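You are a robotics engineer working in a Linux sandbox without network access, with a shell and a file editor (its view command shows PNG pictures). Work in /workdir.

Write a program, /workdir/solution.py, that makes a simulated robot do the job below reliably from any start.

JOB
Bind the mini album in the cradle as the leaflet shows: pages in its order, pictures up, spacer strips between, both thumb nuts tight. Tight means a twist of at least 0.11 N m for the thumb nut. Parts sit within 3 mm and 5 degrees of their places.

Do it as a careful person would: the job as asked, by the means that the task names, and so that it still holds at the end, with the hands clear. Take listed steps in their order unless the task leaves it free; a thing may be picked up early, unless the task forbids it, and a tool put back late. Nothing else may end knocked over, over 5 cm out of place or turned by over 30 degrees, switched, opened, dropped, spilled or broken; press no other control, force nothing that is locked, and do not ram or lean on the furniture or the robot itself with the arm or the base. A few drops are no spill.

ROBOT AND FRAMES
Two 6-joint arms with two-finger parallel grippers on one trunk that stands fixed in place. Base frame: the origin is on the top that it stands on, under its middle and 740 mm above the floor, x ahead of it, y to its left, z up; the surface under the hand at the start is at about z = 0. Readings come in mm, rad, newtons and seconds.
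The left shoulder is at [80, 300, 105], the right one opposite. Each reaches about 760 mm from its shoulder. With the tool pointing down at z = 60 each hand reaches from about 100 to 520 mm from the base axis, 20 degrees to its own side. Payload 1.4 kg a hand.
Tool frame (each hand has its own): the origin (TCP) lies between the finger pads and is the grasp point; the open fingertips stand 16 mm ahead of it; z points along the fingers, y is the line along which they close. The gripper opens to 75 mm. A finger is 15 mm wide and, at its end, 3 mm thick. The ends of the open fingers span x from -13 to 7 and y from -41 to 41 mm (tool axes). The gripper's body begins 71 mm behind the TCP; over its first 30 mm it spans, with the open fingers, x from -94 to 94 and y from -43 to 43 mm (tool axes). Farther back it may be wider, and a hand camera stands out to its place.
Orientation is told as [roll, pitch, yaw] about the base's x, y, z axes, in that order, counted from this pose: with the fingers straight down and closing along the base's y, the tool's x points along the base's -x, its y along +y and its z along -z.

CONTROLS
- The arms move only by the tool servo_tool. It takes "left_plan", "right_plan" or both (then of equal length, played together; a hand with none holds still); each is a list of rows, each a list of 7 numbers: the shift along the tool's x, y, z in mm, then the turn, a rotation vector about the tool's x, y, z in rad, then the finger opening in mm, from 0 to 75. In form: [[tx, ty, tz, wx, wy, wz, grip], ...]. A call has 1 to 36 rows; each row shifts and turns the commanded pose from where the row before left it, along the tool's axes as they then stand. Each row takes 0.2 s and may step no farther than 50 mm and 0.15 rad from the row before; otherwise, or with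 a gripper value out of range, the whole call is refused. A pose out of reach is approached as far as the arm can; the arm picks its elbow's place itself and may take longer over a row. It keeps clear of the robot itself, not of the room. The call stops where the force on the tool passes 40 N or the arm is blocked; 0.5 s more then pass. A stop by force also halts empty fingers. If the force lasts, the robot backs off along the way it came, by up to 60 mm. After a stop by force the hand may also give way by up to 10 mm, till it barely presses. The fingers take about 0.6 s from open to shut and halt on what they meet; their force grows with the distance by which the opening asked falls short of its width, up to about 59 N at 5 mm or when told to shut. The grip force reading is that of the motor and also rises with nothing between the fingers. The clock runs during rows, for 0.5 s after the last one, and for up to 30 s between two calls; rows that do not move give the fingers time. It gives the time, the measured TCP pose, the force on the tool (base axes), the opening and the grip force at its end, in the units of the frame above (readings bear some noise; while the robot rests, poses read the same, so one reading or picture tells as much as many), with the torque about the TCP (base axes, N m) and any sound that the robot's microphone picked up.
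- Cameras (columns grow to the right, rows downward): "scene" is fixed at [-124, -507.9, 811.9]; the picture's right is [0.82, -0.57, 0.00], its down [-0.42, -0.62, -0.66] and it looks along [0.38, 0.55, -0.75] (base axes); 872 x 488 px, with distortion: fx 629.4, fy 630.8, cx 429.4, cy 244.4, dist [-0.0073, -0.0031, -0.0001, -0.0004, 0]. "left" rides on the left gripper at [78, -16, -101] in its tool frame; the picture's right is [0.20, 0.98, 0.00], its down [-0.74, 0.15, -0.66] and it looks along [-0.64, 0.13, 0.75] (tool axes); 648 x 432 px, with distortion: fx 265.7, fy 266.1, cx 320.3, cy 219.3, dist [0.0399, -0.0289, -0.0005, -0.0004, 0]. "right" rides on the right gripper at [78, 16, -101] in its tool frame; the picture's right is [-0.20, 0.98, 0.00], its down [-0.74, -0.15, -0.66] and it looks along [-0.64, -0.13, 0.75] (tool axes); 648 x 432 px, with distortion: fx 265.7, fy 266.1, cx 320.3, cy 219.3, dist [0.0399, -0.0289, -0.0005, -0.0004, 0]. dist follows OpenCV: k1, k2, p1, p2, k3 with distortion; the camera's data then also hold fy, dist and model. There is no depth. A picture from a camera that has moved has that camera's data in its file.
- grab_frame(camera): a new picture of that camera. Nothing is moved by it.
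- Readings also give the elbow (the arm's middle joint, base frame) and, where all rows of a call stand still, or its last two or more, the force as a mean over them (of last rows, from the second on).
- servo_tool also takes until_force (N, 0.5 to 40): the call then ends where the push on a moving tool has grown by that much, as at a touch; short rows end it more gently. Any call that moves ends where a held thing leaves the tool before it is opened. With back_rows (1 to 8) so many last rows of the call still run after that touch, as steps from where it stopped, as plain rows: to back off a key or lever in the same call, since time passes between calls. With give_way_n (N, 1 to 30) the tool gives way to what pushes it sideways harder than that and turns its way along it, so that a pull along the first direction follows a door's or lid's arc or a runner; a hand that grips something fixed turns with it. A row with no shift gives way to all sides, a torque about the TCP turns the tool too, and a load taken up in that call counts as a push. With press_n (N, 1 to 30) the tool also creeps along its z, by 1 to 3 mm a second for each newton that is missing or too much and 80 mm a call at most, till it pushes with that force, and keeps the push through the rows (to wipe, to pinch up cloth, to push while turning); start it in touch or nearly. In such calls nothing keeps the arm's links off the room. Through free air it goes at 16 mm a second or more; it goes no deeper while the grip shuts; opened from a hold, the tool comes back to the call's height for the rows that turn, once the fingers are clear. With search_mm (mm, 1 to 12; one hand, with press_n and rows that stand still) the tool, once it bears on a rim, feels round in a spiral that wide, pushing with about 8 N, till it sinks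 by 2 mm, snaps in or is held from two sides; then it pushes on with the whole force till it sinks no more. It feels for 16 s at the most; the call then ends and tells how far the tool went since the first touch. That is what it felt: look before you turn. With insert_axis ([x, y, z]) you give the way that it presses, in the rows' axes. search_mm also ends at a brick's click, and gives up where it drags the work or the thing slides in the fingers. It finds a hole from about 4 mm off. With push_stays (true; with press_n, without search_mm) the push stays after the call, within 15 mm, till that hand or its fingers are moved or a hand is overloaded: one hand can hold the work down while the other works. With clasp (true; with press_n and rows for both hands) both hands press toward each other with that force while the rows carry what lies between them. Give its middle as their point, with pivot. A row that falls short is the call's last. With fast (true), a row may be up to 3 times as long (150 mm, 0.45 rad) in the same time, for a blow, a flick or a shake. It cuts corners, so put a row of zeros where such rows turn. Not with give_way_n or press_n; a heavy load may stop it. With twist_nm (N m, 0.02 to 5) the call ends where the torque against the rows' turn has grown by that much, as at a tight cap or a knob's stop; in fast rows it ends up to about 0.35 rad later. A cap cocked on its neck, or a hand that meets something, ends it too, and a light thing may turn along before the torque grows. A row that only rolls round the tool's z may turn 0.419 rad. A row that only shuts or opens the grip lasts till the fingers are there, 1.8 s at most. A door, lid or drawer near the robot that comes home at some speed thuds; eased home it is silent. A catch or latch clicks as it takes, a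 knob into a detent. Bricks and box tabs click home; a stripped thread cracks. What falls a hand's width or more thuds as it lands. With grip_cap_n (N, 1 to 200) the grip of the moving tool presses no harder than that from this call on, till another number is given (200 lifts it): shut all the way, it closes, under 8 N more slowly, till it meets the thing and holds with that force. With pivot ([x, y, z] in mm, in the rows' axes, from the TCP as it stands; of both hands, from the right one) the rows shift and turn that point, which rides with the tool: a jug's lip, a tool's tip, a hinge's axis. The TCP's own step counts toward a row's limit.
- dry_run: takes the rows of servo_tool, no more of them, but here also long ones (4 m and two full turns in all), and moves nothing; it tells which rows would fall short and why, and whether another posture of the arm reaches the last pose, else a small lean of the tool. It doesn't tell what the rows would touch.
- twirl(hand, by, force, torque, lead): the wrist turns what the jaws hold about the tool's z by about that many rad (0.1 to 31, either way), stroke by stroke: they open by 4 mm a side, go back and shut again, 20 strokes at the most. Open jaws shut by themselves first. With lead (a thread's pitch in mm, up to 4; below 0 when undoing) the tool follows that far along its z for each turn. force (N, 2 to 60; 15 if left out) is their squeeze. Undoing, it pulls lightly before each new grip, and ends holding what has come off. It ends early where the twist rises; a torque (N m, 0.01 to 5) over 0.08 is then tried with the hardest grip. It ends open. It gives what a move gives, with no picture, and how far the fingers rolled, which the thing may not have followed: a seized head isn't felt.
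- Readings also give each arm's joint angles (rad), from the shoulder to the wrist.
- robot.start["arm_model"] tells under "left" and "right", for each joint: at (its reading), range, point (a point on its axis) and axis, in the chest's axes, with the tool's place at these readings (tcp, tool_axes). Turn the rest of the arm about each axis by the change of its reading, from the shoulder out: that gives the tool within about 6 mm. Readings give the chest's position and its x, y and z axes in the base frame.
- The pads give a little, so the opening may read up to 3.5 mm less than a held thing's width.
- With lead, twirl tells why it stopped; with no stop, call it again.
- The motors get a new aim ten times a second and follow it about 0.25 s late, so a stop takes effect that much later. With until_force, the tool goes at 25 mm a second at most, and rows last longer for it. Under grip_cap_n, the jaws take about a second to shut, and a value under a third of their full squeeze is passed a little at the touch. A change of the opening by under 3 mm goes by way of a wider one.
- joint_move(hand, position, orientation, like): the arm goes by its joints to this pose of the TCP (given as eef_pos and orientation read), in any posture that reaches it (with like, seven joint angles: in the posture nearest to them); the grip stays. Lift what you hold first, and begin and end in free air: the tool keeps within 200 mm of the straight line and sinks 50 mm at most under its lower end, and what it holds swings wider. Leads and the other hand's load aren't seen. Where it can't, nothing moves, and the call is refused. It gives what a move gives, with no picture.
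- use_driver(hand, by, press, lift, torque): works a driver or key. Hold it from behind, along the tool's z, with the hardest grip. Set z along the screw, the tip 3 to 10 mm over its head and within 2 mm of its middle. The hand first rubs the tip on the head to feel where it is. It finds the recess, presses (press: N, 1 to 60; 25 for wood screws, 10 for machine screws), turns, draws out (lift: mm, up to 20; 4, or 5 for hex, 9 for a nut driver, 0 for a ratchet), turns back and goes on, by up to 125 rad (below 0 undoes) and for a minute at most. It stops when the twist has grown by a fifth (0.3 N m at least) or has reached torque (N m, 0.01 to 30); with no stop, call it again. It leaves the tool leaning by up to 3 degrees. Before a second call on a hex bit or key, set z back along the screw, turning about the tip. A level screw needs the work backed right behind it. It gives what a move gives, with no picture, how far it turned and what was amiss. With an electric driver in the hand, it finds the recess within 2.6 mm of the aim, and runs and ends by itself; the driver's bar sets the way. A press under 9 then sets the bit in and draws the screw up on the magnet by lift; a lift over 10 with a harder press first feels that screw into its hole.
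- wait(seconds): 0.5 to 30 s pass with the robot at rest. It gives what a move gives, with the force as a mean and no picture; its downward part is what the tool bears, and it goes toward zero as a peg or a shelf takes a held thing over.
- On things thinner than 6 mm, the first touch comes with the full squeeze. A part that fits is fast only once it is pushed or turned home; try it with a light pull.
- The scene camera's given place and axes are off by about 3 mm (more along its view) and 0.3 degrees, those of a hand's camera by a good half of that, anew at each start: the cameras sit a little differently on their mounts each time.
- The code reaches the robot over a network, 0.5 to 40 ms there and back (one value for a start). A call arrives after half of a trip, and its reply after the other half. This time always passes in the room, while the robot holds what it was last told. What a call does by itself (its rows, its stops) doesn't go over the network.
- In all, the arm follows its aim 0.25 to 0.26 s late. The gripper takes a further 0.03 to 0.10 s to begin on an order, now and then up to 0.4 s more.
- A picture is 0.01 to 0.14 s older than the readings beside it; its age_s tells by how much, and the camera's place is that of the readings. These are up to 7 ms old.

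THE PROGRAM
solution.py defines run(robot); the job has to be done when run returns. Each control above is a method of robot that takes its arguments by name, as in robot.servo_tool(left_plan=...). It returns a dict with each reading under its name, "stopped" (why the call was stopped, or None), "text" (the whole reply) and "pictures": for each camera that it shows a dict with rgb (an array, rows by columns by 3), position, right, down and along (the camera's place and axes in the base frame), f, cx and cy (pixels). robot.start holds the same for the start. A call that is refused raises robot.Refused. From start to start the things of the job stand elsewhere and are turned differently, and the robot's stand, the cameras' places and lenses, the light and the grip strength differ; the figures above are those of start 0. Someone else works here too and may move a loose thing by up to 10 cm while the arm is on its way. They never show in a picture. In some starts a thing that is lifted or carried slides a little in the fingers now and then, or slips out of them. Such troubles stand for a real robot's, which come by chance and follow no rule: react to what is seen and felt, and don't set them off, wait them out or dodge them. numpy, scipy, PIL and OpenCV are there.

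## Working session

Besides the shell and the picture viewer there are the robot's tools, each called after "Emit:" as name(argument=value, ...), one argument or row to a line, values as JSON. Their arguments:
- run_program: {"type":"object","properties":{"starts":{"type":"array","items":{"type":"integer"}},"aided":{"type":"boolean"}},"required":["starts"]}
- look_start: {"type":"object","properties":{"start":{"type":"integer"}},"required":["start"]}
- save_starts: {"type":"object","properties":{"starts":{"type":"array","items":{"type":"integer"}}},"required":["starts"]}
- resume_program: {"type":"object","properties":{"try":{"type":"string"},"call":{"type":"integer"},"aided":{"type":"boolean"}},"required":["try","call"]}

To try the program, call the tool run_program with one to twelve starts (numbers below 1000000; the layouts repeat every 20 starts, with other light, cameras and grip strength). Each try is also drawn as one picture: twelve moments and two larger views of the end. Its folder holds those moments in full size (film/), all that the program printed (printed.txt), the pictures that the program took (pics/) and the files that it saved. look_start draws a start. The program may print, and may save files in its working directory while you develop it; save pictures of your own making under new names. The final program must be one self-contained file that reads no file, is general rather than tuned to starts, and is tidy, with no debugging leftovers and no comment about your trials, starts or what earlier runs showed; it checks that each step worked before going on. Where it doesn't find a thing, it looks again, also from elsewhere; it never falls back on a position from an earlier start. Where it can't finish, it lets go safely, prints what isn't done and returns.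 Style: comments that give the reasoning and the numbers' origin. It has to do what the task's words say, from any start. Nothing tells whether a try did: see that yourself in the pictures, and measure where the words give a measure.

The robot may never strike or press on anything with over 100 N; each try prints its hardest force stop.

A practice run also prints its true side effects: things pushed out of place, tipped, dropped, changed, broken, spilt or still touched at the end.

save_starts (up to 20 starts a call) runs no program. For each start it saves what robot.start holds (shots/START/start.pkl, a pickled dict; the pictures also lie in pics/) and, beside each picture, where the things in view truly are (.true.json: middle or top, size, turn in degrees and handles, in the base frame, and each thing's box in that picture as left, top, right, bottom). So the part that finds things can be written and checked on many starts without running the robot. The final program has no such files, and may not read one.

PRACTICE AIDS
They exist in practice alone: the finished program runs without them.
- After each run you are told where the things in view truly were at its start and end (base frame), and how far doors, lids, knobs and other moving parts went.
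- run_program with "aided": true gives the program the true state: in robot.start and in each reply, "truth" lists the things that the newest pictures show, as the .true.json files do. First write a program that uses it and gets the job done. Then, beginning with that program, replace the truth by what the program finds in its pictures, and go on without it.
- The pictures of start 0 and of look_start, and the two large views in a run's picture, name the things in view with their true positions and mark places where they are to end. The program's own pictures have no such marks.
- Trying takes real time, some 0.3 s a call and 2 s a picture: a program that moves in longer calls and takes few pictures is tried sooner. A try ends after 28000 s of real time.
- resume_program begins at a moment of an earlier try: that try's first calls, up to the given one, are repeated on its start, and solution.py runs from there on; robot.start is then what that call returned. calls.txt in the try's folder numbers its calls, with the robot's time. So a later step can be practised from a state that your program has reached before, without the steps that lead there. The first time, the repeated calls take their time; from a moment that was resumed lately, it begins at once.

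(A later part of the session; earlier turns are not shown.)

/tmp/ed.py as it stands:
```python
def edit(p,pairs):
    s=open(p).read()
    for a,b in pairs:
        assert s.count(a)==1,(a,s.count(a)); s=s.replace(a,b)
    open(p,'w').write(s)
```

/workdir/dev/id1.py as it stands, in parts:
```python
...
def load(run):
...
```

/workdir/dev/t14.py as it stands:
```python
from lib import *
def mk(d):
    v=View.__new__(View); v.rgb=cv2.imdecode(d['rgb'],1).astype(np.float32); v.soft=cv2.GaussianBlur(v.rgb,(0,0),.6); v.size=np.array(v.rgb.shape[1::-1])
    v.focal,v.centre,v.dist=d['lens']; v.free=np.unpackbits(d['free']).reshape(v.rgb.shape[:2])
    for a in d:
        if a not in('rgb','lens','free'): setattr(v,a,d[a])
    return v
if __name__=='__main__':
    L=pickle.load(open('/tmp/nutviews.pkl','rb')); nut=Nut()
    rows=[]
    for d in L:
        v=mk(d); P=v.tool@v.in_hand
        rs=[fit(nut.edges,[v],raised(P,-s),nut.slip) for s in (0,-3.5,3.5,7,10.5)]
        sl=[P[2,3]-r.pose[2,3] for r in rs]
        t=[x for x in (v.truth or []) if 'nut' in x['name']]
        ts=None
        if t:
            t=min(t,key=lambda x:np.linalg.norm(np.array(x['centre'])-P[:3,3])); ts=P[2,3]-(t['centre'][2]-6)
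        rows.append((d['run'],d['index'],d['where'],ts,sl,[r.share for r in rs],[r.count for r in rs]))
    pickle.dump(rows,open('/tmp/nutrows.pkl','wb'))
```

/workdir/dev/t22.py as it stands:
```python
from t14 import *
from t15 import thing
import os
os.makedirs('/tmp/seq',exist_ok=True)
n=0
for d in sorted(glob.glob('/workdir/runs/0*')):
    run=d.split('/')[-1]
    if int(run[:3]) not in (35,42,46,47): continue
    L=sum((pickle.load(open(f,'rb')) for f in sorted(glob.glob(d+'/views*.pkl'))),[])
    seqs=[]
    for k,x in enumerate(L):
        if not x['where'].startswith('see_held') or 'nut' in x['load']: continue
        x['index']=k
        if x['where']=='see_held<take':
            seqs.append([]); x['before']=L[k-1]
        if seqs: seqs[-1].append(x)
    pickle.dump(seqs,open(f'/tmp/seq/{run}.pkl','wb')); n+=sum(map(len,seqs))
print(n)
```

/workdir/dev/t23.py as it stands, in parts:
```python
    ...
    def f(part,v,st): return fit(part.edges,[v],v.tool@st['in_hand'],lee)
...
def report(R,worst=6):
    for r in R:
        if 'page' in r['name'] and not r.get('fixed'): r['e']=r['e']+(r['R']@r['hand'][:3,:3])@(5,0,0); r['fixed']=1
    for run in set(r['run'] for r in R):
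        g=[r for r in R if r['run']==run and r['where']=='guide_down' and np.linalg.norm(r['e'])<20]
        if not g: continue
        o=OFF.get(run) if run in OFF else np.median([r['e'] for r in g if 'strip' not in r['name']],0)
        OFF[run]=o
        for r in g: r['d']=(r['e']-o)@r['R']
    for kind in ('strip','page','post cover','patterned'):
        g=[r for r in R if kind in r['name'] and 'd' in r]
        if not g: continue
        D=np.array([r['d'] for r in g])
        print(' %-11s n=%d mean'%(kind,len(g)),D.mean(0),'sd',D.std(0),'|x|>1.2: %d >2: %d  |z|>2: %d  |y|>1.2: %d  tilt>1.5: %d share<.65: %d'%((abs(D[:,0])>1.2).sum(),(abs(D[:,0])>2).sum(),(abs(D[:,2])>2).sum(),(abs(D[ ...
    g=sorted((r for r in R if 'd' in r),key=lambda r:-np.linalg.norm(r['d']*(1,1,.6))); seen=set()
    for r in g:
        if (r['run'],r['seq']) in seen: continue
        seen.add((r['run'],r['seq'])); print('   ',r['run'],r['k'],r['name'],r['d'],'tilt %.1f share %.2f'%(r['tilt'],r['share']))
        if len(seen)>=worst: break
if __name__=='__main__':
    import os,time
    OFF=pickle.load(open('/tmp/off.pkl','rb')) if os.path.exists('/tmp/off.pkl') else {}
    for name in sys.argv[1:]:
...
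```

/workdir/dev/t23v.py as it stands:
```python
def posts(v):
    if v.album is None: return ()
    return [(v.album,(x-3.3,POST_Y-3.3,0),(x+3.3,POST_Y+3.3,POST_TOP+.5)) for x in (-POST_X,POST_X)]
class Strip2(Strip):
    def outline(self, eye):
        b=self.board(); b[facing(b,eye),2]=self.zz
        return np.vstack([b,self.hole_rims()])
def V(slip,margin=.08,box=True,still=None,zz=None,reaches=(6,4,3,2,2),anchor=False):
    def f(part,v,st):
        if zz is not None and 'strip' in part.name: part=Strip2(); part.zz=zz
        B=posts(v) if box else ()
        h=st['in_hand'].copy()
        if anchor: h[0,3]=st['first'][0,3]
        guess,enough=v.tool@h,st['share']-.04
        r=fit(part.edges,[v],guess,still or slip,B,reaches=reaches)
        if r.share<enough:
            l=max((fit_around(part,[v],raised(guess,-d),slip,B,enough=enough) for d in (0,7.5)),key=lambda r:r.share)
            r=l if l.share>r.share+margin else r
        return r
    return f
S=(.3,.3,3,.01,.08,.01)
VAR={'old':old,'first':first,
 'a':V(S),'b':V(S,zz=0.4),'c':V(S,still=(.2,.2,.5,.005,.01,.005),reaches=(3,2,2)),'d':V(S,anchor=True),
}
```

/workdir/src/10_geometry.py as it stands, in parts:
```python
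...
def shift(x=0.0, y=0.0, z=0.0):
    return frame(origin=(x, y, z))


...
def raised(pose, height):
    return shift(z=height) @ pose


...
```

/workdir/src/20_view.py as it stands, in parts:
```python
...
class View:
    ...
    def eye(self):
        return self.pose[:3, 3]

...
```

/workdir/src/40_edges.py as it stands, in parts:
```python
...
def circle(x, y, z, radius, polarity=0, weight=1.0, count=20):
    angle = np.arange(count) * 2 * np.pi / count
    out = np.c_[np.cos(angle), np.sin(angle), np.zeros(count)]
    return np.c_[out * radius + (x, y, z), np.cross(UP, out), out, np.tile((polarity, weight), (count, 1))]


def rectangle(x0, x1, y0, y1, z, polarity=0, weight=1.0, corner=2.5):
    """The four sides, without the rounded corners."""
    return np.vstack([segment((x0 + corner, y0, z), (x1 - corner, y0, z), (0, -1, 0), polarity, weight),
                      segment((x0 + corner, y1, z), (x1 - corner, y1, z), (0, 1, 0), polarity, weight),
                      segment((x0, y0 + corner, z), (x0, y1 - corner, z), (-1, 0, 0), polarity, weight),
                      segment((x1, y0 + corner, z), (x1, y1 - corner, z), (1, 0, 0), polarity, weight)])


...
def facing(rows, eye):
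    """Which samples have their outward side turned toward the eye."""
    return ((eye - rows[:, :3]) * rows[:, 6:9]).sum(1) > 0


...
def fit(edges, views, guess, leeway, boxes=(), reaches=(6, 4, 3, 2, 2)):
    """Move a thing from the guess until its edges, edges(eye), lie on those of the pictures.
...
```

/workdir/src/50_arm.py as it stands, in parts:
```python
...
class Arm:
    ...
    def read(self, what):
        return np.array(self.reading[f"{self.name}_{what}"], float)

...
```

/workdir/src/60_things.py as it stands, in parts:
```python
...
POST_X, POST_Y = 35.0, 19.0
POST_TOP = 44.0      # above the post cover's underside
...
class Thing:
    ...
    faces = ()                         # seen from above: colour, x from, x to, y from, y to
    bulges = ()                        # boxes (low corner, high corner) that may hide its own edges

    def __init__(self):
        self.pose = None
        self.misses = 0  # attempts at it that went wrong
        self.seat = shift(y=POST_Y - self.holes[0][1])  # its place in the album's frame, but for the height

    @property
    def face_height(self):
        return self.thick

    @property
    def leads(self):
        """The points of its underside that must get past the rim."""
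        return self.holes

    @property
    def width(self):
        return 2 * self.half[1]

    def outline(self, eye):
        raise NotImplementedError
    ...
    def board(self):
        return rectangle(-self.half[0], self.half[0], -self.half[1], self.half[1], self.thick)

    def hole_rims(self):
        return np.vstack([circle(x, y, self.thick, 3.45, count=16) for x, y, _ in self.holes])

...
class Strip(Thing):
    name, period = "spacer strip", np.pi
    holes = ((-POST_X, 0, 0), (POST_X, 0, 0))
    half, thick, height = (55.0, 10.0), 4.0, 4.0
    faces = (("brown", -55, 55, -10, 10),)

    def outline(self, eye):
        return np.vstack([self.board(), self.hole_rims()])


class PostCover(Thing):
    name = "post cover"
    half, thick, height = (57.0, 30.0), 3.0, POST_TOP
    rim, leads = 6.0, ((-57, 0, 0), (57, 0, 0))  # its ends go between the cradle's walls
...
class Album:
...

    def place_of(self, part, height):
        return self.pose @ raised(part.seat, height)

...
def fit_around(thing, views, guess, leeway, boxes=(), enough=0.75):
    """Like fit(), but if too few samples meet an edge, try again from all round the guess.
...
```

```bash
cd /workdir/dev; export PYTHONPATH=$PYTHONPATH:/workdir/dev; cat > /tmp/a.py <<'E'
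from t23 import *
Rs={n:pickle.load(open(f'/tmp/R_{n}.pkl','rb')) for n in ('first','old','c')}
for run,k in (('042_start8',121),('046_start25',174),('046_start55',119),('046_start55',27),('042_start51',134),('035_start42',31)):
    seq=[r['seq'] for r in Rs['old'] if r['run']==run and r['k']==k][0]
    ks=[r['k'] for r in Rs['old'] if r['run']==run and r['seq']==seq]
    print(run)
    for k in ks[:9]:
        rr=[[r for r in Rs[n] if r['run']==run and r['k']==k][0] for n in Rs]
        print('  ',k,rr[0]['where'][:5],'z%.0f'%rr[0]['z'],*['%s %s t%.1f s%.2f|'%(n,r.get('d',r['e']@r['R']).round(1),r['tilt'],r['share']) for n,r in zip(Rs,rr)])
E
python /tmp/a.py
```

```text
042_start8
   119 take z34 first [ 2.6 -0.8  1.8] t-0.7 s1.00| old [ 0.9 -0.9 -0. ] t-0.7 s0.96| c [ 1.9 -1.1 -1.5] t-0.3 s0.86|
   120 set_o z90 first [ 2.4 -0.4  1.9] t-0.5 s1.00| old [ 0.4 -0.4  0.6] t-0.7 s0.99| c [ 1.7 -0.7 -1.3] t-0.0 s0.84|
   121 guide z83 first [ 2.7 -0.3  1.3] t0.6 s1.00| old [ 0.7 -0.3  0. ] t0.3 s0.99| c [ 2.  -0.6 -1.8] t1.1 s0.87|
   122 guide z76 first [2.1 0.2 1.6] t0.6 s1.00| old [0.1 0.1 0.4] t0.2 s0.97| c [ 1.3 -0.2 -1.4] t1.0 s0.86|
   123 guide z75 first [ 1.9 -0.1  1.8] t-0.4 s1.00| old [ 0.2 -0.2  0. ] t-0.5 s0.97| c [ 1.  -0.4 -1.1] t0.1 s0.90|
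   124 guide z78 first [2.3 0.5 2. ] t0.2 s1.00| old [0.4 0.4 0.5] t0.4 s0.99| c [ 1.4  0.2 -0.9] t0.6 s0.89|
   125 guide z76 first [ 2.1 -0.3  1.1] t-0.7 s1.00| old [ 0.2 -0.4 -0.4] t-0.7 s0.97| c [ 1.1 -0.6 -1.7] t-0.3 s0.89|
   126 guide z69 first [2.6 0.2 1.9] t0.3 s1.00| old [0.7 0.1 0.2] t0.2 s0.97| c [ 1.5 -0.1 -0.9] t0.7 s0.92|
   127 guide z64 first [2.4 0.3 1.9] t0.3 s1.00| old [0.5 0.3 0.6] t0.2 s0.88| c [ 1.2  0.  -0.6] t0.7 s0.98|
046_start25
   171 take z39 first [2.6 0.5 3. ] t-0.3 s1.00| old [0.7 0.6 0.6] t0.0 s0.99| c [ 2.3  0.3 -1.3] t-0.6 s0.88|
   172 set_o z93 first [ 2.4 -0.2  2.6] t-0.1 s1.00| old [ 0.6 -0.1  0.1] t-0.6 s0.94| c [ 2.  -0.4 -1.8] t0.5 s0.89|
   173 guide z82 first [1.5 0.2 3.1] t-0.4 s1.00| old [-0.1  0.1 -0.1] t-0.3 s0.99| c [ 1.1 -0.1 -1.2] t-0.3 s0.89|
   174 guide z75 first [2.4 0.3 2.7] t-0.1 s1.00| old [ 0.7  0.3 -0.2] t-0.4 s0.97| c [ 2.   0.1 -1.5] t-0.3 s0.87|
   175 guide z73 first [ 2.2 -0.3  3.2] t-0.1 s1.00| old [ 0.5 -0.3  0.4] t-0.5 s0.99| c [ 1.8 -0.5 -1. ] t-0.1 s0.88|
   176 guide z74 first [ 2.3 -0.1  3.1] t-0.1 s1.00| old [ 0.7 -0.1  0.3] t-0.5 s0.99| c [ 1.9 -0.3 -0.9] t-0.1 s0.88|
   177 guide z77 first [ 1.8 -0.6  2.7] t-0.1 s1.00| old [ 0.1 -0.6 -0.1] t-0.2 s0.99| c [ 1.3 -0.8 -1.4] t-0.2 s0.90|
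   178 guide z76 first [ 2.1 -0.3  2.5] t0.3 s1.00| old [ 0.4 -0.3 -0.3] t-0.6 s1.00| c [ 1.6 -0.5 -1.5] t0.3 s0.89|
   179 guide z69 first [ 2.  -0.1  3.4] t0.2 s1.00| old [ 0.4 -0.1  0.4] t-0.3 s0.94| c [ 1.5 -0.3 -0.8] t0.2 s0.89|
046_start55
   110 take z34 first [-0.7  1.6  0.1] t0.1 s1.00| old [-0.5  1.8  0.1] t0.7 s0.99| c [-0.7  1.7  0.3] t0.1 s0.99|
   111 set_o z93 first [0.7 0.7 0.2] t0.3 s1.00| old [ 1.3  0.8 -0.2] t0.8 s0.96| c [0.9 0.7 0.4] t0.4 s0.93|
   112 guide z82 first [-1.6  0.2 -0.1] t0.5 s1.00| old [-1.5  0.2  0.2] t0.6 s0.93| c [-1.4  0.3  0.2] t0.4 s0.93|
   113 guide z80 first [-1.8 -0.3  0.3] t-0.2 s1.00| old [-1.6 -0.2  0.4] t-0.3 s0.92| c [-1.7 -0.2  0.5] t-0.4 s0.93|
   114 guide z76 first [-1.1 -0.  -0.1] t0.0 s1.00| old [-0.9  0.  -0. ] t-0.3 s0.91| c [-0.9  0.   0. ] t-0.1 s0.95|
   115 guide z79 first [-1.2 -0.5  0.1] t0.6 s1.00| old [-1.1 -0.4  0.3] t-0.8 s0.89| c [-1.1 -0.4  0.3] t0.5 s0.91|
   116 guide z78 first [-1.1  0.2  0.2] t0.6 s1.00| old [-1.   0.2  0.5] t-0.6 s0.93| c [-1.   0.2  0.4] t0.5 s0.92|
   117 guide z73 first [-1.4  0.5  0.3] t-0.2 s1.00| old [-1.2  0.5  0.4] t-1.5 s0.92| c [-1.2  0.6  0.3] t-0.4 s0.92|
   118 guide z67 first [-0.9  0.1  0.5] t-0.0 s1.00| old [-0.   0.2 -1.4] t0.4 s0.85| c [-0.8  0.2  0.4] t-0.2 s1.00|
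046_start55
   25 take z35 first [-0.6  1.5  0.7] t-0.8 s1.00| old [-0.   1.7 -0.1] t-0.5 s0.99| c [-0.5  1.5  0.8] t-0.7 s0.92|
   26 set_o z96 first [ 0.   0.5 -0.8] t-0.6 s1.00| old [ 0.8  0.6 -1.5] t-0.4 s0.93| c [ 0.3  0.5 -0.7] t-0.2 s0.90|
   27 guide z82 first [-2.  -0.   0.6] t-0.6 s1.00| old [-0.4  0.3 -1. ] t-0.8 s0.95| c [-1.8  0.   0.6] t-0.4 s0.89|
   28 guide z79 first [-1.6 -0.1  1.1] t-0.6 s1.00| old [ 0.1  0.2 -0.6] t-0.8 s0.95| c [-1.3 -0.1  1.1] t-0.5 s0.90|
   29 guide z79 first [-1.9  0.1  0.6] t-1.5 s1.00| old [-0.1  0.4 -1.1] t-1.5 s0.95| c [-1.6  0.1  0.5] t-1.5 s0.90|
   30 guide z76 first [-1.3 -0.5  0.6] t-0.6 s1.00| old [ 0.5 -0.2 -1.3] t-0.3 s0.96| c [-1.  -0.5  0.4] t-0.7 s0.90|
   31 guide z69 first [-1.5 -0.1  1.2] t-1.5 s1.00| old [ 0.4  0.3 -1.1] t-0.6 s0.94| c [-1.1  0.   0.8] t-1.6 s0.98|
   32 guide z58 first [-1.8 -0.   0.6] t-0.3 s1.00| old [ 0.1  0.5 -1.6] t-0.1 s0.86| c [-1.4  0.1  0.1] t-0.3 s1.00|
   33 guide z45 first [-2.  -0.4  1.2] t1.2 s1.00| old [ 0.   0.1 -1.2] t0.5 s0.84| c [-1.6 -0.2  0.5] t1.3 s1.00|
042_start51
   132 take z36 first [-0.6 -0.7  0.9] t0.3 s1.00| old [ 0.5 -0.7  0. ] t0.2 s1.00| c [-0.2 -0.8  1.2] t0.7 s1.00|
   133 set_o z93 first [-2.6  0.3  0.2] t-0.9 s1.00| old [-1.1  0.4 -1. ] t-0.6 s0.96| c [-2.1  0.2  0.5] t-0.1 s0.91|
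   134 guide z83 first [-2.1 -0.3  0.8] t-0.9 s1.00| old [-0.7 -0.2 -0.4] t-0.6 s0.99| c [-1.5 -0.4  0.9] t-0.0 s0.95|
   135 guide z76 first [-1.9  0.4  1.2] t-0.9 s1.00| old [-0.5  0.4  0. ] t-0.6 s0.99| c [-1.3  0.3  1.2] t-0.1 s0.97|
   136 guide z77 first [-1.9 -0.1  1.1] t-0.9 s1.00| old [-0.5 -0.1 -0.1] t-0.7 s0.99| c [-1.2 -0.3  1. ] t-0.3 s0.99|
   137 guide z71 first [-1.8 -0.3  1.4] t-0.9 s1.00| old [-0.4 -0.2  0.2] t-0.7 s0.96| c [-0.9 -0.4  1.2] t-0.2 s0.98|
   138 guide z68 first [-1.7 -0.1  0.9] t-0.5 s1.00| old [-0.3 -0.1 -0.2] t-0.9 s0.94| c [-0.7 -0.2  0.7] t-0.3 s0.98|
035_start42
   26 take z36 first [-1.9  0.5  1.3] t0.3 s1.00| old [-1.3  0.5  0.4] t0.4 s0.97| c [-1.7  0.4  1.1] t0.1 s0.96|
   27 set_o z95 first [-1.5  1.1  1.1] t0.3 s1.00| old [-0.9  1.1  0. ] t0.8 s0.96| c [-1.3  1.   0.8] t0.3 s0.89|
   28 guide z83 first [-1.3  0.1  1.6] t-0.4 s1.00| old [-0.7  0.2  0.4] t-0.4 s0.97| c [-1.   0.   1.1] t-0.4 s0.96|
   29 guide z76 first [-1.5 -0.1  1.8] t-0.4 s1.00| old [-0.8 -0.1  0.6] t-0.1 s0.99| c [-1.2 -0.2  1.2] t-0.4 s0.97|
   30 guide z70 first [-1.   0.3  1.7] t-0.4 s1.00| old [-0.5  0.2  0.6] t0.2 s0.94| c [-0.7  0.2  1. ] t-0.5 s0.94|
   31 guide z57 first [-1.9  0.1  1.8] t-0.2 s1.00| old [-1.2  0.1  0.4] t-1.4 s0.86| c [-1.5  0.   0.9] t-0.4 s0.95|
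   32 guide z46 first [-1.9 -0.1  1. ] t0.1 s1.00| old [-1.2 -0.1 -0.2] t-1.7 s0.86| c [-1.5 -0.1  0. ] t0.0 s0.94|
   33 guide z45 first [-1.5 -0.1  1.1] t0.3 s1.00| old [-0.8 -0.2 -0.2] t-1.8 s0.87| c [-1.  -0.2  0.1] t0.2 s0.95|
```

```bash
cd /workdir/dev; export PYTHONPATH=$PYTHONPATH:/workdir/dev; export OMP_NUM_THREADS=1 OPENBLAS_NUM_THREADS=1; cat > t24.py <<'E'
from t23 import *
OFF=pickle.load(open('/tmp/off.pkl','rb'))
RC={(r['run'],r['k']):r for r in pickle.load(open('/tmp/R_c.pkl','rb'))}
def model(zz=4,drop=False,wall='top',grow=0,hole=3.45,both=False,hw=1):
    def edges(eye):
        b=rectangle(-55-grow,55+grow,-10-grow,10+grow,4); f=facing(b,eye)
        if drop: b=b[~f]
        elif both: lo=b[f].copy(); lo[:,2]=0.3; b=np.vstack([b,lo])
        else: b[f,2]=zz
        h=np.vstack([circle(x,0,4,hole,count=16,weight=hw) for x in (-35,35)]); w=~facing(h,eye)
        if wall=='drop': h=h[~w]
        return np.vstack([b,h])
    return edges
M={'cur':model(),'lo':model(zz=.4),'mid':model(zz=2),'dropside':model(drop=True),'dropwall':model(wall='drop'),'lo+dropwall':model(zz=.4,wall='drop'),'both':model(both=True),'grow.1':model(grow=.1),'mid+grow':model(zz=2,grow=.07),'hole3.3':model(hole=3.3),'mid hw2':model(zz=2,hw=2)}
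def do(f):
    run=f.split('/')[-1][:-4]; out=[]
    for seq in pickle.load(open(f,'rb')):
        for x in seq:
            r=RC[run,x['index']]
            if 'd' not in r: continue
            v=mk(x); P=v.tool@r['hand']; T=shift(*-(r['R']@r['d']))@P
            row=[]
            for n,e in M.items():
                q=fit(e,[v],T,(3,.6,3,.03,.08,.02),posts(v)); row.append([*((q.pose-T)[:3,3]@r['R']),q.share])
            out.append((run,r['z'],row))
    return out
if __name__=='__main__':
    with Pool(2) as p: R=sum(p.map(do,sorted(glob.glob('/tmp/seqs/*.pkl')),1),[])
    A=np.array([r[2] for r in R]); z=np.array([r[1] for r in R]); runs=np.array([r[0] for r in R])
    for nm,m in (('air',z>75),('on',z<=75)):
        print(nm,m.sum())
        for j,n in enumerate(M):
            a=A[m,j]; per=[a[runs[m]==u,0].mean() for u in set(runs[m])]
            print('  %-12s'%n,'mean',a.mean(0),'sd',a.std(0),'|x|>1.2:',(abs(a[:,0])>1.2).sum(),'per run %.2f..%.2f'%(min(per),max(per)))
E
time python t24.py
```

```text
air 885
  cur          mean [ 0.    0.15 -0.17  0.96] sd [0.54 0.29 0.6  0.04] |x|>1.2: 25 per run -0.65..0.94
  lo           mean [-0.33  0.04  0.31  0.97] sd [0.48 0.29 0.52 0.03] |x|>1.2: 17 per run -0.90..0.25
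  mid          mean [-0.12  0.1   0.04  0.96] sd [0.5  0.29 0.61 0.04] |x|>1.2: 21 per run -0.77..0.61
  dropside     mean [-0.18  0.1   0.05  0.98] sd [0.47 0.24 0.53 0.03] |x|>1.2: 11 per run -0.68..0.38
  dropwall     mean [ 0.17  0.16 -0.25  0.95] sd [0.54 0.29 0.62 0.04] |x|>1.2: 30 per run -0.45..1.14
  lo+dropwall  mean [-0.41  0.02  0.42  0.97] sd [0.46 0.29 0.58 0.04] |x|>1.2: 30 per run -0.93..0.24
  both         mean [-0.25  0.06  0.15  0.97] sd [0.51 0.29 0.52 0.03] |x|>1.2: 15 per run -0.90..0.43
  grow.1       mean [-0.34  0.1   0.4   0.96] sd [0.54 0.28 0.59 0.04] |x|>1.2: 41 per run -1.02..0.59
  mid+grow     mean [-0.37  0.06  0.46  0.96] sd [0.5  0.29 0.62 0.04] |x|>1.2: 45 per run -0.99..0.37
  hole3.3      mean [ 0.14  0.18 -0.33  0.93] sd [0.53 0.29 0.58 0.04] |x|>1.2: 31 per run -0.45..1.11
  mid hw2      mean [-0.09  0.11 -0.03  0.96] sd [0.49 0.3  0.54 0.04] |x|>1.2: 15 per run -0.73..0.50
on 626
  cur          mean [ 0.14  0.16 -0.35  0.95] sd [0.59 0.28 0.7  0.05] |x|>1.2: 20 per run -0.25..1.49
  lo           mean [-0.44  0.02  0.31  0.97] sd [0.48 0.29 0.67 0.04] |x|>1.2: 24 per run -0.92..0.58
  mid          mean [-0.11  0.1  -0.06  0.96] sd [0.52 0.28 0.66 0.04] |x|>1.2: 17 per run -0.66..1.00
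  dropside     mean [-0.15  0.07 -0.02  0.95] sd [0.51 0.18 0.62 0.05] |x|>1.2: 17 per run -0.61..0.50
  dropwall     mean [ 0.18  0.15 -0.37  0.94] sd [0.57 0.27 0.7  0.05] |x|>1.2: 23 per run -0.25..1.50
  lo+dropwall  mean [-0.43  0.02  0.29  0.97] sd [0.49 0.29 0.72 0.04] |x|>1.2: 26 per run -0.83..0.57
  both         mean [-0.23  0.06  0.06  0.95] sd [0.51 0.29 0.66 0.05] |x|>1.2: 9 per run -0.77..0.76
  grow.1       mean [-0.15  0.1   0.22  0.95] sd [0.6  0.27 0.75 0.05] |x|>1.2: 22 per run -0.52..1.24
  mid+grow     mean [-0.31  0.05  0.38  0.96] sd [0.55 0.28 0.69 0.04] |x|>1.2: 33 per run -0.91..0.86
  hole3.3      mean [ 0.19  0.16 -0.39  0.95] sd [0.57 0.27 0.69 0.05] |x|>1.2: 21 per run -0.25..1.51
  mid hw2      mean [-0.12  0.1  -0.06  0.96] sd [0.51 0.28 0.64 0.04] |x|>1.2: 13 per run -0.66..0.98
real	2m19.485s
user	4m19.255s
sys	0m2.225s
```

```bash
cd /workdir/dev; export PYTHONPATH=$PYTHONPATH:/workdir/dev; export OMP_NUM_THREADS=1 OPENBLAS_NUM_THREADS=1; cat > t23v.py <<'E'
def posts(v):
    if v.album is None: return ()
    return [(v.album,(x-3.3,POST_Y-3.3,0),(x+3.3,POST_Y+3.3,POST_TOP+.5)) for x in (-POST_X,POST_X)]
class Strip2(Strip):
    def outline(self, eye):
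        b=self.board(); f=facing(b,eye)
        if self.mode=='both': b=np.vstack([b,b[f]-np.r_[0,0,3.7,np.zeros(8)]])
        if self.mode=='drop': b=b[~f]
        return np.vstack([b,self.hole_rims()])
def V(slip,margin=.08,still=None,mode=None,reaches=(3,2,2),loose_first=False,dip=.04):
    def f(part,v,st):
        if 'strip' in part.name: part=Strip2(); part.mode=mode
        B=posts(v)
        guess,enough=v.tool@st['in_hand'],st['share']-dip
        r=fit(part.edges,[v],guess,slip if loose_first and not st['n'] else still,B,reaches=reaches)
        if r.share<enough:
            l=max((fit_around(part,[v],raised(guess,-d),slip,B,enough=enough) for d in (0,7.5)),key=lambda r:r.share)
            r=l if l.share>r.share+margin else r
        return r
    return f
S=(3,.6,3,.03,.08,.02); S2=(1.5,.4,3,.015,.08,.01)
T=(.6,.3,.8,.005,.015,.005)
VAR={'old':old,'first':first,
 'e':V(S2,still=T),'f':V(S2,still=T,mode='both'),'g':V(S2,still=T,mode='drop'),'h':V(S2,still=T,mode='both',loose_first=True,margin=.05),
}
E
time python t23.py e f g h
```

```text
e 68s
 strip       n=1511 mean [-0.1   0.16 -0.13] sd [0.66 0.34 0.59] |x|>1.2: 48 >2: 16  |z|>2: 18  |y|>1.2: 9  tilt>1.5: 10 share<.65: 0
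    047_start79 182 spacer strip [ 5.43  2.1  -4.71] tilt -1.0 share 0.71
    047_start59 125 spacer strip [ 2.22  0.8  -3.94] tilt -2.8 share 0.83
    047_start59 35 spacer strip [ 2.61  0.   -2.66] tilt 0.7 share 0.95
    047_start59 149 spacer strip [ 2.38 -0.2  -2.86] tilt -1.2 share 0.96
    047_start79 42 spacer strip [ 2.1   1.27 -2.03] tilt -1.7 share 0.83
    046_start25 174 spacer strip [ 1.73  0.12 -1.11] tilt -0.4 share 0.87
f 51s
 strip       n=1511 mean [-0.1   0.13 -0.  ] sd [1.18 0.42 1.06] |x|>1.2: 46 >2: 36  |z|>2: 36  |y|>1.2: 35  tilt>1.5: 23 share<.65: 5
    047_start79 170 spacer strip [ 9.25  1.75 -7.19] tilt 1.6 share 0.73
    047_start59 35 spacer strip [ 1.56 -0.16 -1.97] tilt 0.6 share 0.88
    046_start55 119 spacer strip [-1.58  0.41 -0.24] tilt 0.1 share 0.97
    035_start42 108 spacer strip [-1.28  0.29  0.71] tilt -0.2 share 0.97
    046_start58 102 spacer strip [-1.   -0.79 -0.55] tilt 0.3 share 0.98
    035_start35 109 spacer strip [-1.2   0.06  0.89] tilt 0.2 share 0.99
g 51s
 strip       n=1511 mean [-0.28  0.07  0.23] sd [0.47 0.32 0.55] |x|>1.2: 31 >2: 0  |z|>2: 22  |y|>1.2: 0  tilt>1.5: 0 share<.65: 0
    047_start79 165 spacer strip [-1.53 -0.48  2.21] tilt 1.0 share 0.94
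    046_start55 33 spacer strip [-1.63 -0.43  1.  ] tilt 1.3 share 1.00
    046_start35 35 spacer strip [-1.32 -0.81  1.35] tilt 1.0 share 0.90
    047_start59 123 spacer strip [-0.84 -0.86  1.98] tilt 0.5 share 0.95
    042_start8 121 spacer strip [ 1.4  -0.51 -0.91] tilt 0.6 share 0.98
    047_start59 149 spacer strip [ 1.23 -0.62 -1.15] tilt -1.0 share 0.92
h 62s
 strip       n=1511 mean [-0.08  0.13 -0.  ] sd [1.34 0.43 1.06] |x|>1.2: 50 >2: 37  |z|>2: 37  |y|>1.2: 34  tilt>1.5: 26 share<.65: 12
    047_start79 169 spacer strip [10.3   2.48 -9.01] tilt 1.9 share 0.68
    047_start59 149 spacer strip [ 2.18 -0.31 -2.44] tilt -1.8 share 0.89
    047_start59 35 spacer strip [ 1.6  -0.17 -1.93] tilt 0.8 share 0.86
    046_start55 119 spacer strip [-1.58  0.41 -0.23] tilt -0.1 share 0.97
    035_start42 108 spacer strip [-1.32  0.28  0.76] tilt -0.4 share 0.97
    035_start42 86 spacer strip [-1.27  0.48  0.34] tilt -0.6 share 0.96
real	3m54.780s
user	6m40.099s
sys	0m10.476s
```

```bash
cd /workdir/dev; export PYTHONPATH=$PYTHONPATH:/workdir/dev; grep "guide\|TROUBLE\|album" ../runs/047_start72/notes.txt | awk -F'[# ]' '$2>=146 && $2<=173' | cut -c1-110; cat > /tmp/a.py <<'E'
from t23 import *
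Rs={n:pickle.load(open(f'/tmp/R_{n}.pkl','rb')) for n in ('first','old','f','g')}
for run,ks in (('047_start72',range(146,172,2)),('047_start79',range(133,153))):
    for k in ks:
        rr=[[r for r in Rs[n] if r['run']==run and r['k']==k] for n in Rs]
        if not rr[0]: continue
        rr=[r[0] for r in rr]
        print('  ',k,'z%.0f'%rr[0]['z'],*['%s %s s%.2f|'%(n[0],r.get('d',r['e']@r['R']).round(1),r['share']) for n,r in zip(Rs,rr)],rr[3]['count'])
E
python /tmp/a.py
```

```text
#147 c342 411s album True 0.86 146 0.73 56 [-0.1 -0.26 -0. 0. 0. 0.21] [-0.28 -0.26]
#148 c344 413s guide 2.38 [55.23 55.05] False
#149 c346 414s guide 1.30 [47.67 46.76] False
#150 c348 416s guide 0.98 [48.3 46.59] False
#151 c350 417s guide 0.91 [41.25 43.18] False
#152 c352 419s guide 1.68 [50.06 48.84] False
#153 c354 420s guide 0.79 [48.23 46.04] False
#154 c356 422s guide 1.94 [46.64 45.35] False
#155 c358 424s guide 2.16 [46.42 45.82] False
#156 c360 425s guide 2.14 [47.84 47.22] False
#157 c362 426s guide 2.10 [47.84 46.81] False
#158 c364 428s guide 1.91 [48.19 47.2 ] False
#159 c366 429s guide 2.33 [47.26 46.21] False
#160 c368 431s guide 1.06 [40.43 43.03] False
#161 c370 433s guide 3.34 [46.5 47.95] False
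#162 c372 435s guide 2.66 [45.24 46.46] False
#163 c374 437s guide 3.89 [46.06 46.35] False
#164 c376 438s guide 1.22 [50.4 49.44] False
#165 c378 440s guide 0.68 [48.15 47.63] False
#166 c380 441s guide 3.01 [43.29 43.56] True
#167 c382 443s guide 2.16 [46.2 45.89] False
#168 c384 445s guide 1.46 [45.22 44.15] False
#169 c386 447s guide 1.33 [44.28 45.78] False
#170 c388 449s guide 0.49 [49.22 48.97] False
#171 c390 450s guide 1.97 [48.78 47.85] False
#172 c392 453s guide 0.96 [41.73 42.87] False
#172 c393 454s TROUBLE the spacer strip caught on its way down
   146 z37 f [ 0.5 -0.8  0.2] s1.00| o [-0.2 -0.9  0.5] s0.96| f [-0.  -0.9  0.3] s0.95| g [ 0.2 -0.8  0.1] s0.94| 54
   148 z87 f [ 0.5  0.2 -0.2] s1.00| o [ 0.4  0.3 -0.6] s0.92| f [ 0.1  0.2 -0.1] s0.94| g [ 0.2  0.3 -0.3] s0.98| 53
   150 z76 f [0.7 0.2 0.2] s1.00| o [ 2.2  0.5 -2.9] s0.93| f [0.2 0.3 0.3] s0.94| g [ 0.5  0.4 -0. ] s0.98| 53
   152 z79 f [ 0.4 -0.3 -0.2] s1.00| o [ 1.8 -0.1 -2.9] s0.93| f [-0.2 -0.3  0.3] s0.96| g [ 0.  -0.2 -0.2] s1.00| 53
   154 z74 f [ 0.3 -0.   0.4] s1.00| o [ 2.2  0.3 -3.5] s0.90| f [-0.4 -0.1  0.8] s0.93| g [-0.2  0.   0.4] s0.96| 53
   156 z75 f [ 0.3 -0.2  0.1] s1.00| o [ 2.4  0.1 -4.1] s0.88| f [-0.3 -0.2  0.3] s0.92| g [-0.2 -0.2  0. ] s0.96| 53
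   158 z75 f [-0.  -0.1  0.1] s1.00| o [ 2.2  0.2 -4.2] s0.85| f [-0.6 -0.1  0.3] s0.92| g [-0.5 -0.1  0. ] s0.94| 53
   160 z74 f [ 0.5  0.6 -0.1] s1.00| o [ 0.   0.6 -0.1] s0.97| f [-0.1  0.6 -0. ] s0.99| g [ 0.   0.6 -0.2] s1.00| 53
   162 z78 f [ 0.6 -0.5  0.2] s1.00| o [-0.2 -0.5  0.7] s0.95| f [ 0.  -0.5  0.4] s0.95| g [ 0.2 -0.4  0.1] s0.98| 53
   164 z79 f [ 0.5 -0.4  0.6] s1.00| o [ 2.1 -0.1 -2.4] s0.90| f [-0.  -0.4  0.9] s0.96| g [ 0.2 -0.3  0.5] s1.00| 53
   166 z75 f [0.4 0.2 0. ] s1.00| o [-0.3  0.2  0.2] s0.96| f [-0.4  0.1  0.5] s0.97| g [-0.2  0.2  0.1] s0.96| 54
   168 z75 f [ 0.8  0.5 -0. ] s1.00| o [ 0.8  0.6 -1.1] s0.99| f [ 0.3  0.5 -0.4] s0.99| g [ 0.2  0.4 -0.2] s0.96| 54
   170 z80 f [0.8 0.5 0.7] s1.00| o [ 0.9  0.5 -0.6] s0.99| f [0.4 0.5 0.3] s0.88| g [0.3 0.3 0.3] s0.94| 54
   133 z35 f [-0.2 -0.3 -0. ] s1.00| o [ 0.8 -0.1 -0.7] s0.99| f [-0.2 -0.2  0.4] s0.88| g [-0.1 -0.2  0.4] s1.00| 53
   134 z95 f [ 0.3  0.6 -0.1] s1.00| o [ 1.2  0.8 -0.9] s0.95| f [0.5 0.7 0.1] s0.91| g [0.4 0.6 0.4] s0.96| 53
   135 z84 f [-0.9  0.5  0.6] s1.00| o [-0.2  0.7  0.2] s0.92| f [-0.6  0.5  0.9] s0.90| g [-0.8  0.5  1.1] s0.96| 53
   136 z79 f [-0.4 -0.2  0.9] s1.00| o [0.  0.  0.8] s0.90| f [-0.2 -0.1  1.2] s0.90| g [-0.3 -0.1  1.4] s0.94| 53
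   137 z78 f [-0.6  0.2  0.6] s1.00| o [-0.3  0.3  0.8] s0.90| f [-0.4  0.2  1. ] s0.91| g [-0.5  0.2  1.2] s0.96| 53
   138 z78 f [-0.4 -0.1  1. ] s1.00| o [-0.2  0.   1.3] s0.89| f [-0.3 -0.1  1.6] s0.88| g [-0.3 -0.   1.6] s0.94| 53
   139 z77 f [-1.1  0.1  0.6] s1.00| o [-0.6  0.2  0.5] s0.90| f [-0.9  0.1  1.1] s0.93| g [-1.   0.1  1.2] s0.98| 53
   140 z79 f [-0.5  0.2  1.2] s1.00| o [-0.1  0.4  1.2] s0.90| f [-0.4  0.3  1.7] s0.91| g [-0.5  0.2  1.8] s0.96| 53
   141 z71 f [-0.6  0.2  1. ] s1.00| o [-0.1  0.3  0.7] s0.85| f [-0.4  0.3  1.4] s0.88| g [-0.5  0.2  1.5] s0.92| 37
   142 z64 f [-1.1 -0.1  0.9] s1.00| o [ 1.2  0.9 -2.7] s0.75| f [ 2.2  0.9 -2.7] s0.85| g [-0.9 -0.2  1.3] s0.85| 39
   143 z75 f [-0.3  0.5  0.8] s1.00| o [ 6.6  2.2 -6.1] s0.74| f [ 5.8  2.1 -5.3] s0.80| g [-0.2  0.5  1.3] s0.96| 53
   144 z71 f [-0.4 -0.2  0.7] s1.00| o [ 5.5  1.2 -4.7] s0.69| f [ 5.7  1.2 -5.4] s0.74| g [-0.3 -0.1  1.2] s0.88| 25
   145 z75 f [-1.1  0.4  1. ] s1.00| o [ 5.7  2.  -5.8] s0.73| f [ 4.8  1.9 -5.1] s0.80| g [-1.   0.5  1.6] s0.92| 53
   146 z72 f [-1.   0.5  0.6] s1.00| o [ 5.1  2.1 -5. ] s0.74| f [ 4.6  2.  -5.4] s0.80| g [-0.9  0.6  1.2] s0.93| 41
   147 z72 f [-0.9  0.4  1.1] s1.00| o [ 0.5  1.6 -3. ] s0.72| f [ 4.5  1.8 -4.9] s0.76| g [-0.9  0.5  1.6] s0.87| 31
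   148 z74 f [-1.   0.6  0.9] s1.00| o [ 1.7  1.9 -3.3] s0.73| f [ 4.3  2.1 -4.9] s0.77| g [-0.9  0.6  1.5] s0.95| 43
   149 z66 f [-0.3  0.1  0.9] s1.00| o [ 5.4  1.7 -5.3] s0.71| f [ 5.3  1.6 -5.2] s0.71| g [-0.7 -0.2  2.3] s0.91| 23
   150 z73 f [-1.  -0.2  0.8] s1.00| o [ 4.1  1.2 -4.9] s0.76| f [ 4.7  1.3 -5.1] s0.75| g [-1.5 -0.4  2.1] s0.81| 47
   151 z66 f [-0.5  0.   0.4] s1.00| o [ 3.8  1.2 -8.6] s0.80| f [ 4.9  1.4 -5.4] s0.71| g [-1.1 -0.2  1.6] s0.91| 22
   152 z69 f [-0.8  0.4  0.8] s1.00| o [ 6.9  2.  -6.5] s0.74| f [ 4.7  1.8 -5.2] s0.73| g [-1.4  0.1  2.1] s0.89| 27
```

```bash
cd /workdir; export PYTHONPATH=$PYTHONPATH:/workdir/dev; export OMP_NUM_THREADS=1 OPENBLAS_NUM_THREADS=1; cp -r src dev/keep/src_ctx9_start; python - <<'E'
exec(open('/tmp/ed.py').read())
edit('src/60_things.py',[("""    faces = (("brown", -55, 55, -10, 10),)

    def outline(self, eye):
        return np.vstack([self.board(), self.hole_rims()])
""","""    faces = (("brown", -55, 55, -10, 10),)
    least_count = 25

    def outline(self, eye):
        \"\"\"Of a side seen at a grazing angle, the upper and the lower edge lie too close to be told apart.\"\"\"
        board = self.board()
        slant = ((eye - board[:, :3]) * board[:, 6:9]).sum(1) / eye[2]
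        return np.vstack([board[(slant < 0) | (slant > 0.4)], self.hole_rims()])
"""),
("""    def place_of(self, part, height):""","""    @property
    def post_boxes(self):
        \"\"\"What the posts hide.\"\"\"
        return [(self.pose @ shift(x, POST_Y), (-3.3, -3.3, 0), (3.3, 3.3, POST_TOP + 0.5))
                for x in (-POST_X, POST_X) if self.parts]

    def place_of(self, part, height):"""),
])
E
cd dev; sed -e "s/ or 'nut' in x\['load'\]/ or 'nut' not in x['load']/; s#/tmp/seq#/tmp/seqn#g; s/x\['index'\]=k/x['index']=k; x['album']=None/; s/(35,42,46,47)/(46,47)/" t22.py > /tmp/t22n.py; python /tmp/t22n.py
cat > t23v.py <<'E'
def posts(v):
    if v.album is None: return ()
    return [(v.album,(x-3.3,POST_Y-3.3,0),(x+3.3,POST_Y+3.3,POST_TOP+.5)) for x in (-POST_X,POST_X)]
def V(slip,margin=.08,still=None,reaches=(3,2,2),dip=.04):
    def f(part,v,st):
        B=posts(v); sl=np.minimum(slip,part.slip)
        guess,enough=v.tool@st['in_hand'],st['share']-dip
        r=fit(part.edges,[v],guess,np.minimum(still,sl),B,reaches=reaches)
        if r.share<enough:
            l=fit_around(part,[v],guess,sl,B,enough=enough)
            if l.share<enough:
                l2=fit_around(part,[v],raised(guess,-7.5),sl,B,enough=enough); l=l2 if l2.share>l.share+.08 else l
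            r=l if l.share>r.share+margin else r
        return r
    return f
S=(3,.6,3,.03,.08,.02); S2=(1.5,.4,3,.015,.08,.01)
T=(.6,.3,.8,.005,.015,.005)
VAR={'old':old,'first':first,'oldn':old,'firstn':first,
 'n1':V(S2,still=T),'n2':V(S2,still=T,margin=.04),'k':V(S2,still=T),
}
E
sed -i "s/('strip','page','post cover','patterned')/('strip','page','post cover','patterned','nut')/" t23.py
SEQ=/tmp/seqn python t23.py oldn n1 n2; time SEQ=/tmp/seq python t23.py k
```

```text
265
oldn 8s
 nut         n=181 mean [-0.19  0.23  0.73] sd [0.53 0.39 0.51] |x|>1.2: 6 >2: 0  |z|>2: 4  |y|>1.2: 0  tilt>1.5: 4 share<.65: 4
    046_start51 159 thumb nut [-1.71  0.58  2.06] tilt 0.2 share 0.79
    047_start63 158 thumb nut [-1.67 -1.01  1.41] tilt -0.6 share 0.77
    047_start73 198 thumb nut [-1.03  0.54  2.41] tilt 0.3 share 0.79
    046_start55 206 thumb nut [-1.5   0.78  0.31] tilt 0.1 share 0.80
    047_start61 155 thumb nut [ 1.17 -0.33  1.26] tilt 0.3 share 0.89
    046_start43 180 thumb nut [-0.51  0.91  1.46] tilt 0.3 share 0.79
n1 7s
 nut         n=181 mean [-0.19  0.23  0.72] sd [0.53 0.39 0.51] |x|>1.2: 6 >2: 0  |z|>2: 5  |y|>1.2: 0  tilt>1.5: 4 share<.65: 4
    046_start51 159 thumb nut [-1.71  0.56  2.01] tilt 0.2 share 0.76
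    047_start63 158 thumb nut [-1.66 -1.02  1.47] tilt -0.6 share 0.76
    047_start73 198 thumb nut [-1.03  0.54  2.35] tilt 0.3 share 0.79
    046_start55 206 thumb nut [-1.5   0.77  0.29] tilt 0.1 share 0.83
    047_start61 155 thumb nut [ 1.17 -0.33  1.26] tilt 0.3 share 0.89
    046_start43 180 thumb nut [-0.5   0.92  1.43] tilt 0.3 share 0.79
n2 7s
 nut         n=181 mean [-0.19  0.23  0.72] sd [0.53 0.39 0.51] |x|>1.2: 6 >2: 0  |z|>2: 6  |y|>1.2: 0  tilt>1.5: 4 share<.65: 4
    046_start51 159 thumb nut [-1.71  0.56  2.01] tilt 0.2 share 0.76
    047_start63 158 thumb nut [-1.66 -1.02  1.47] tilt -0.6 share 0.76
    047_start73 198 thumb nut [-1.03  0.53  2.39] tilt 0.3 share 0.79
    046_start55 206 thumb nut [-1.5   0.77  0.29] tilt 0.1 share 0.83
    047_start61 155 thumb nut [ 1.17 -0.33  1.26] tilt 0.3 share 0.89
    046_start43 180 thumb nut [-0.5   0.92  1.43] tilt 0.3 share 0.79
k 126s
 strip       n=1511 mean [-0.26  0.08  0.18] sd [0.47 0.32 0.51] |x|>1.2: 24 >2: 1  |z|>2: 1  |y|>1.2: 0  tilt>1.5: 1 share<.65: 0
 page        n=1035 mean [-0.01  0.04  0.02] sd [0.36 0.29 0.33] |x|>1.2: 2 >2: 0  |z|>2: 0  |y|>1.2: 0  tilt>1.5: 0 share<.65: 0
 post cover  n=374 mean [-0.16  0.08 -0.07] sd [0.46 0.29 0.33] |x|>1.2: 4 >2: 0  |z|>2: 0  |y|>1.2: 0  tilt>1.5: 0 share<.65: 0
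 patterned   n=198 mean [-0.38  0.09  0.25] sd [0.38 0.29 0.33] |x|>1.2: 2 >2: 0  |z|>2: 0  |y|>1.2: 0  tilt>1.5: 0 share<.65: 0
    046_start55 119 spacer strip [-2.57  0.19  0.73] tilt 0.0 share 0.97
    046_start55 33 spacer strip [-1.63 -0.43  1.  ] tilt 1.3 share 1.00
    046_start35 35 spacer strip [-1.32 -0.81  1.35] tilt 1.0 share 0.90
    047_start59 123 spacer strip [-1.5  -0.55  0.92] tilt -0.5 share 0.96
    042_start8 121 spacer strip [ 1.4  -0.51 -0.91] tilt 0.6 share 0.98
    042_start55 20 post cover [-1.37 -0.71  0.29] tilt -0.5 share 0.84
real	2m6.993s
user	3m54.405s
sys	0m6.104s
```

```bash
cd /workdir/dev; export PYTHONPATH=$PYTHONPATH:/workdir/dev; export OMP_NUM_THREADS=1 OPENBLAS_NUM_THREADS=1; cat >> t23v.py <<'E'
def W(slip,still,margin=.08):
    def f(part,v,st):
        B=posts(v); sl=np.minimum(slip,part.slip)
        guess,enough=v.tool@st['in_hand'],st['share']-.04
        r=fit(part.edges,[v],guess,np.minimum(still,sl),B,reaches=(3,2,2))
        for d in (0,7.5):
            if r.share<enough:
                l=fit_around(part,[v],raised(guess,-d),sl,B,enough=enough)
                r=l if l.share>r.share+margin else r
        return r
    return f
VAR.update(w1=W(S,T),w2=W((2,.4,3,.015,.08,.01),T),w3=W((2.5,.4,3,.015,.08,.01),T))
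E
time SEQ=/tmp/seq python t23.py w1 w3
```

```text
w1 321s
 strip       n=1511 mean [-0.29  0.07  0.24] sd [0.57 0.33 0.74] |x|>1.2: 53 >2: 19  |z|>2: 42  |y|>1.2: 1  tilt>1.5: 16 share<.65: 0
 page        n=1035 mean [-0.02  0.04  0.02] sd [0.34 0.29 0.33] |x|>1.2: 1 >2: 0  |z|>2: 0  |y|>1.2: 0  tilt>1.5: 0 share<.65: 0
 post cover  n=374 mean [-0.17  0.08 -0.06] sd [0.47 0.29 0.33] |x|>1.2: 4 >2: 0  |z|>2: 0  |y|>1.2: 0  tilt>1.5: 0 share<.65: 0
 patterned   n=198 mean [-0.38  0.09  0.25] sd [0.38 0.29 0.33] |x|>1.2: 2 >2: 0  |z|>2: 0  |y|>1.2: 0  tilt>1.5: 0 share<.65: 0
    042_start9 127 spacer strip [-4.25 -0.98  3.03] tilt 1.0 share 0.92
    046_start37 61 spacer strip [-2.92 -1.14  5.12] tilt 5.4 share 0.96
    047_start79 150 spacer strip [-3.87 -0.61  2.96] tilt -0.8 share 0.85
    042_start55 127 spacer strip [-3.28 -0.7   3.86] tilt 1.0 share 0.93
    035_start35 84 spacer strip [-2.31 -0.77  1.61] tilt 0.0 share 0.92
    042_start47 114 spacer strip [-1.95 -0.42  2.8 ] tilt 0.3 share 0.96
Still running in the background as job /tmp/bash_jobs.1000/938b992816b1 (pid 8281).
```

```bash
cat /tmp/bash_jobs.1000/938b992816b1/stdout; cat /tmp/bash_jobs.1000/938b992816b1/rc; cd /workdir; diff -r src dev/keep/src_ctx9_start
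```

```text
w1 321s
 strip       n=1511 mean [-0.29  0.07  0.24] sd [0.57 0.33 0.74] |x|>1.2: 53 >2: 19  |z|>2: 42  |y|>1.2: 1  tilt>1.5: 16 share<.65: 0
 page        n=1035 mean [-0.02  0.04  0.02] sd [0.34 0.29 0.33] |x|>1.2: 1 >2: 0  |z|>2: 0  |y|>1.2: 0  tilt>1.5: 0 share<.65: 0
 post cover  n=374 mean [-0.17  0.08 -0.06] sd [0.47 0.29 0.33] |x|>1.2: 4 >2: 0  |z|>2: 0  |y|>1.2: 0  tilt>1.5: 0 share<.65: 0
 patterned   n=198 mean [-0.38  0.09  0.25] sd [0.38 0.29 0.33] |x|>1.2: 2 >2: 0  |z|>2: 0  |y|>1.2: 0  tilt>1.5: 0 share<.65: 0
    042_start9 127 spacer strip [-4.25 -0.98  3.03] tilt 1.0 share 0.92
    046_start37 61 spacer strip [-2.92 -1.14  5.12] tilt 5.4 share 0.96
    047_start79 150 spacer strip [-3.87 -0.61  2.96] tilt -0.8 share 0.85
    042_start55 127 spacer strip [-3.28 -0.7   3.86] tilt 1.0 share 0.93
    035_start35 84 spacer strip [-2.31 -0.77  1.61] tilt 0.0 share 0.92
    042_start47 114 spacer strip [-1.95 -0.42  2.8 ] tilt 0.3 share 0.96
w3 356s
 strip       n=1511 mean [-0.28  0.08  0.21] sd [0.51 0.32 0.6 ] |x|>1.2: 43 >2: 5  |z|>2: 21  |y|>1.2: 1  tilt>1.5: 5 share<.65: 0
 page        n=1035 mean [-0.02  0.04  0.02] sd [0.34 0.29 0.33] |x|>1.2: 1 >2: 0  |z|>2: 0  |y|>1.2: 0  tilt>1.5: 0 share<.65: 0
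 post cover  n=374 mean [-0.17  0.08 -0.06] sd [0.46 0.29 0.32] |x|>1.2: 4 >2: 0  |z|>2: 0  |y|>1.2: 0  tilt>1.5: 0 share<.65: 0
 patterned   n=198 mean [-0.38  0.09  0.25] sd [0.38 0.29 0.33] |x|>1.2: 2 >2: 0  |z|>2: 0  |y|>1.2: 0  tilt>1.5: 0 share<.65: 0
    046_start35 35 spacer strip [-3.22 -1.27  3.49] tilt 1.7 share 0.94
    046_start55 119 spacer strip [-3.63  0.2   0.88] tilt 0.5 share 0.93
    042_start46 113 spacer strip [-2.87 -0.62  1.81] tilt 0.9 share 0.96
    047_start79 181 spacer strip [-2.04  0.19  3.36] tilt 1.0 share 0.92
    047_start72 171 spacer strip [ 1.88  0.39 -2.73] tilt 0.1 share 0.98
    046_start43 156 spacer strip [-1.62 -0.11  2.4 ] tilt 0.4 share 1.00
0
diff -r src/60_things.py dev/keep/src_ctx9_start/60_things.py
123d122
<     least_count = 25
126,129c125
<         """Of a side seen at a grazing angle, the upper and the lower edge lie too close to be told apart."""
<         board = self.board()
<         slant = ((eye - board[:, :3]) * board[:, 6:9]).sum(1) / eye[2]
<         return np.vstack([board[(slant < 0) | (slant > 0.4)], self.hole_rims()])
---
>         return np.vstack([self.board(), self.hole_rims()])
218,223d213
< 
<     @property
<     def post_boxes(self):
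<         """What the posts hide."""
<         return [(self.pose @ shift(x, POST_Y), (-3.3, -3.3, 0), (3.3, 3.3, POST_TOP + 0.5))
<                 for x in (-POST_X, POST_X) if self.parts]
```

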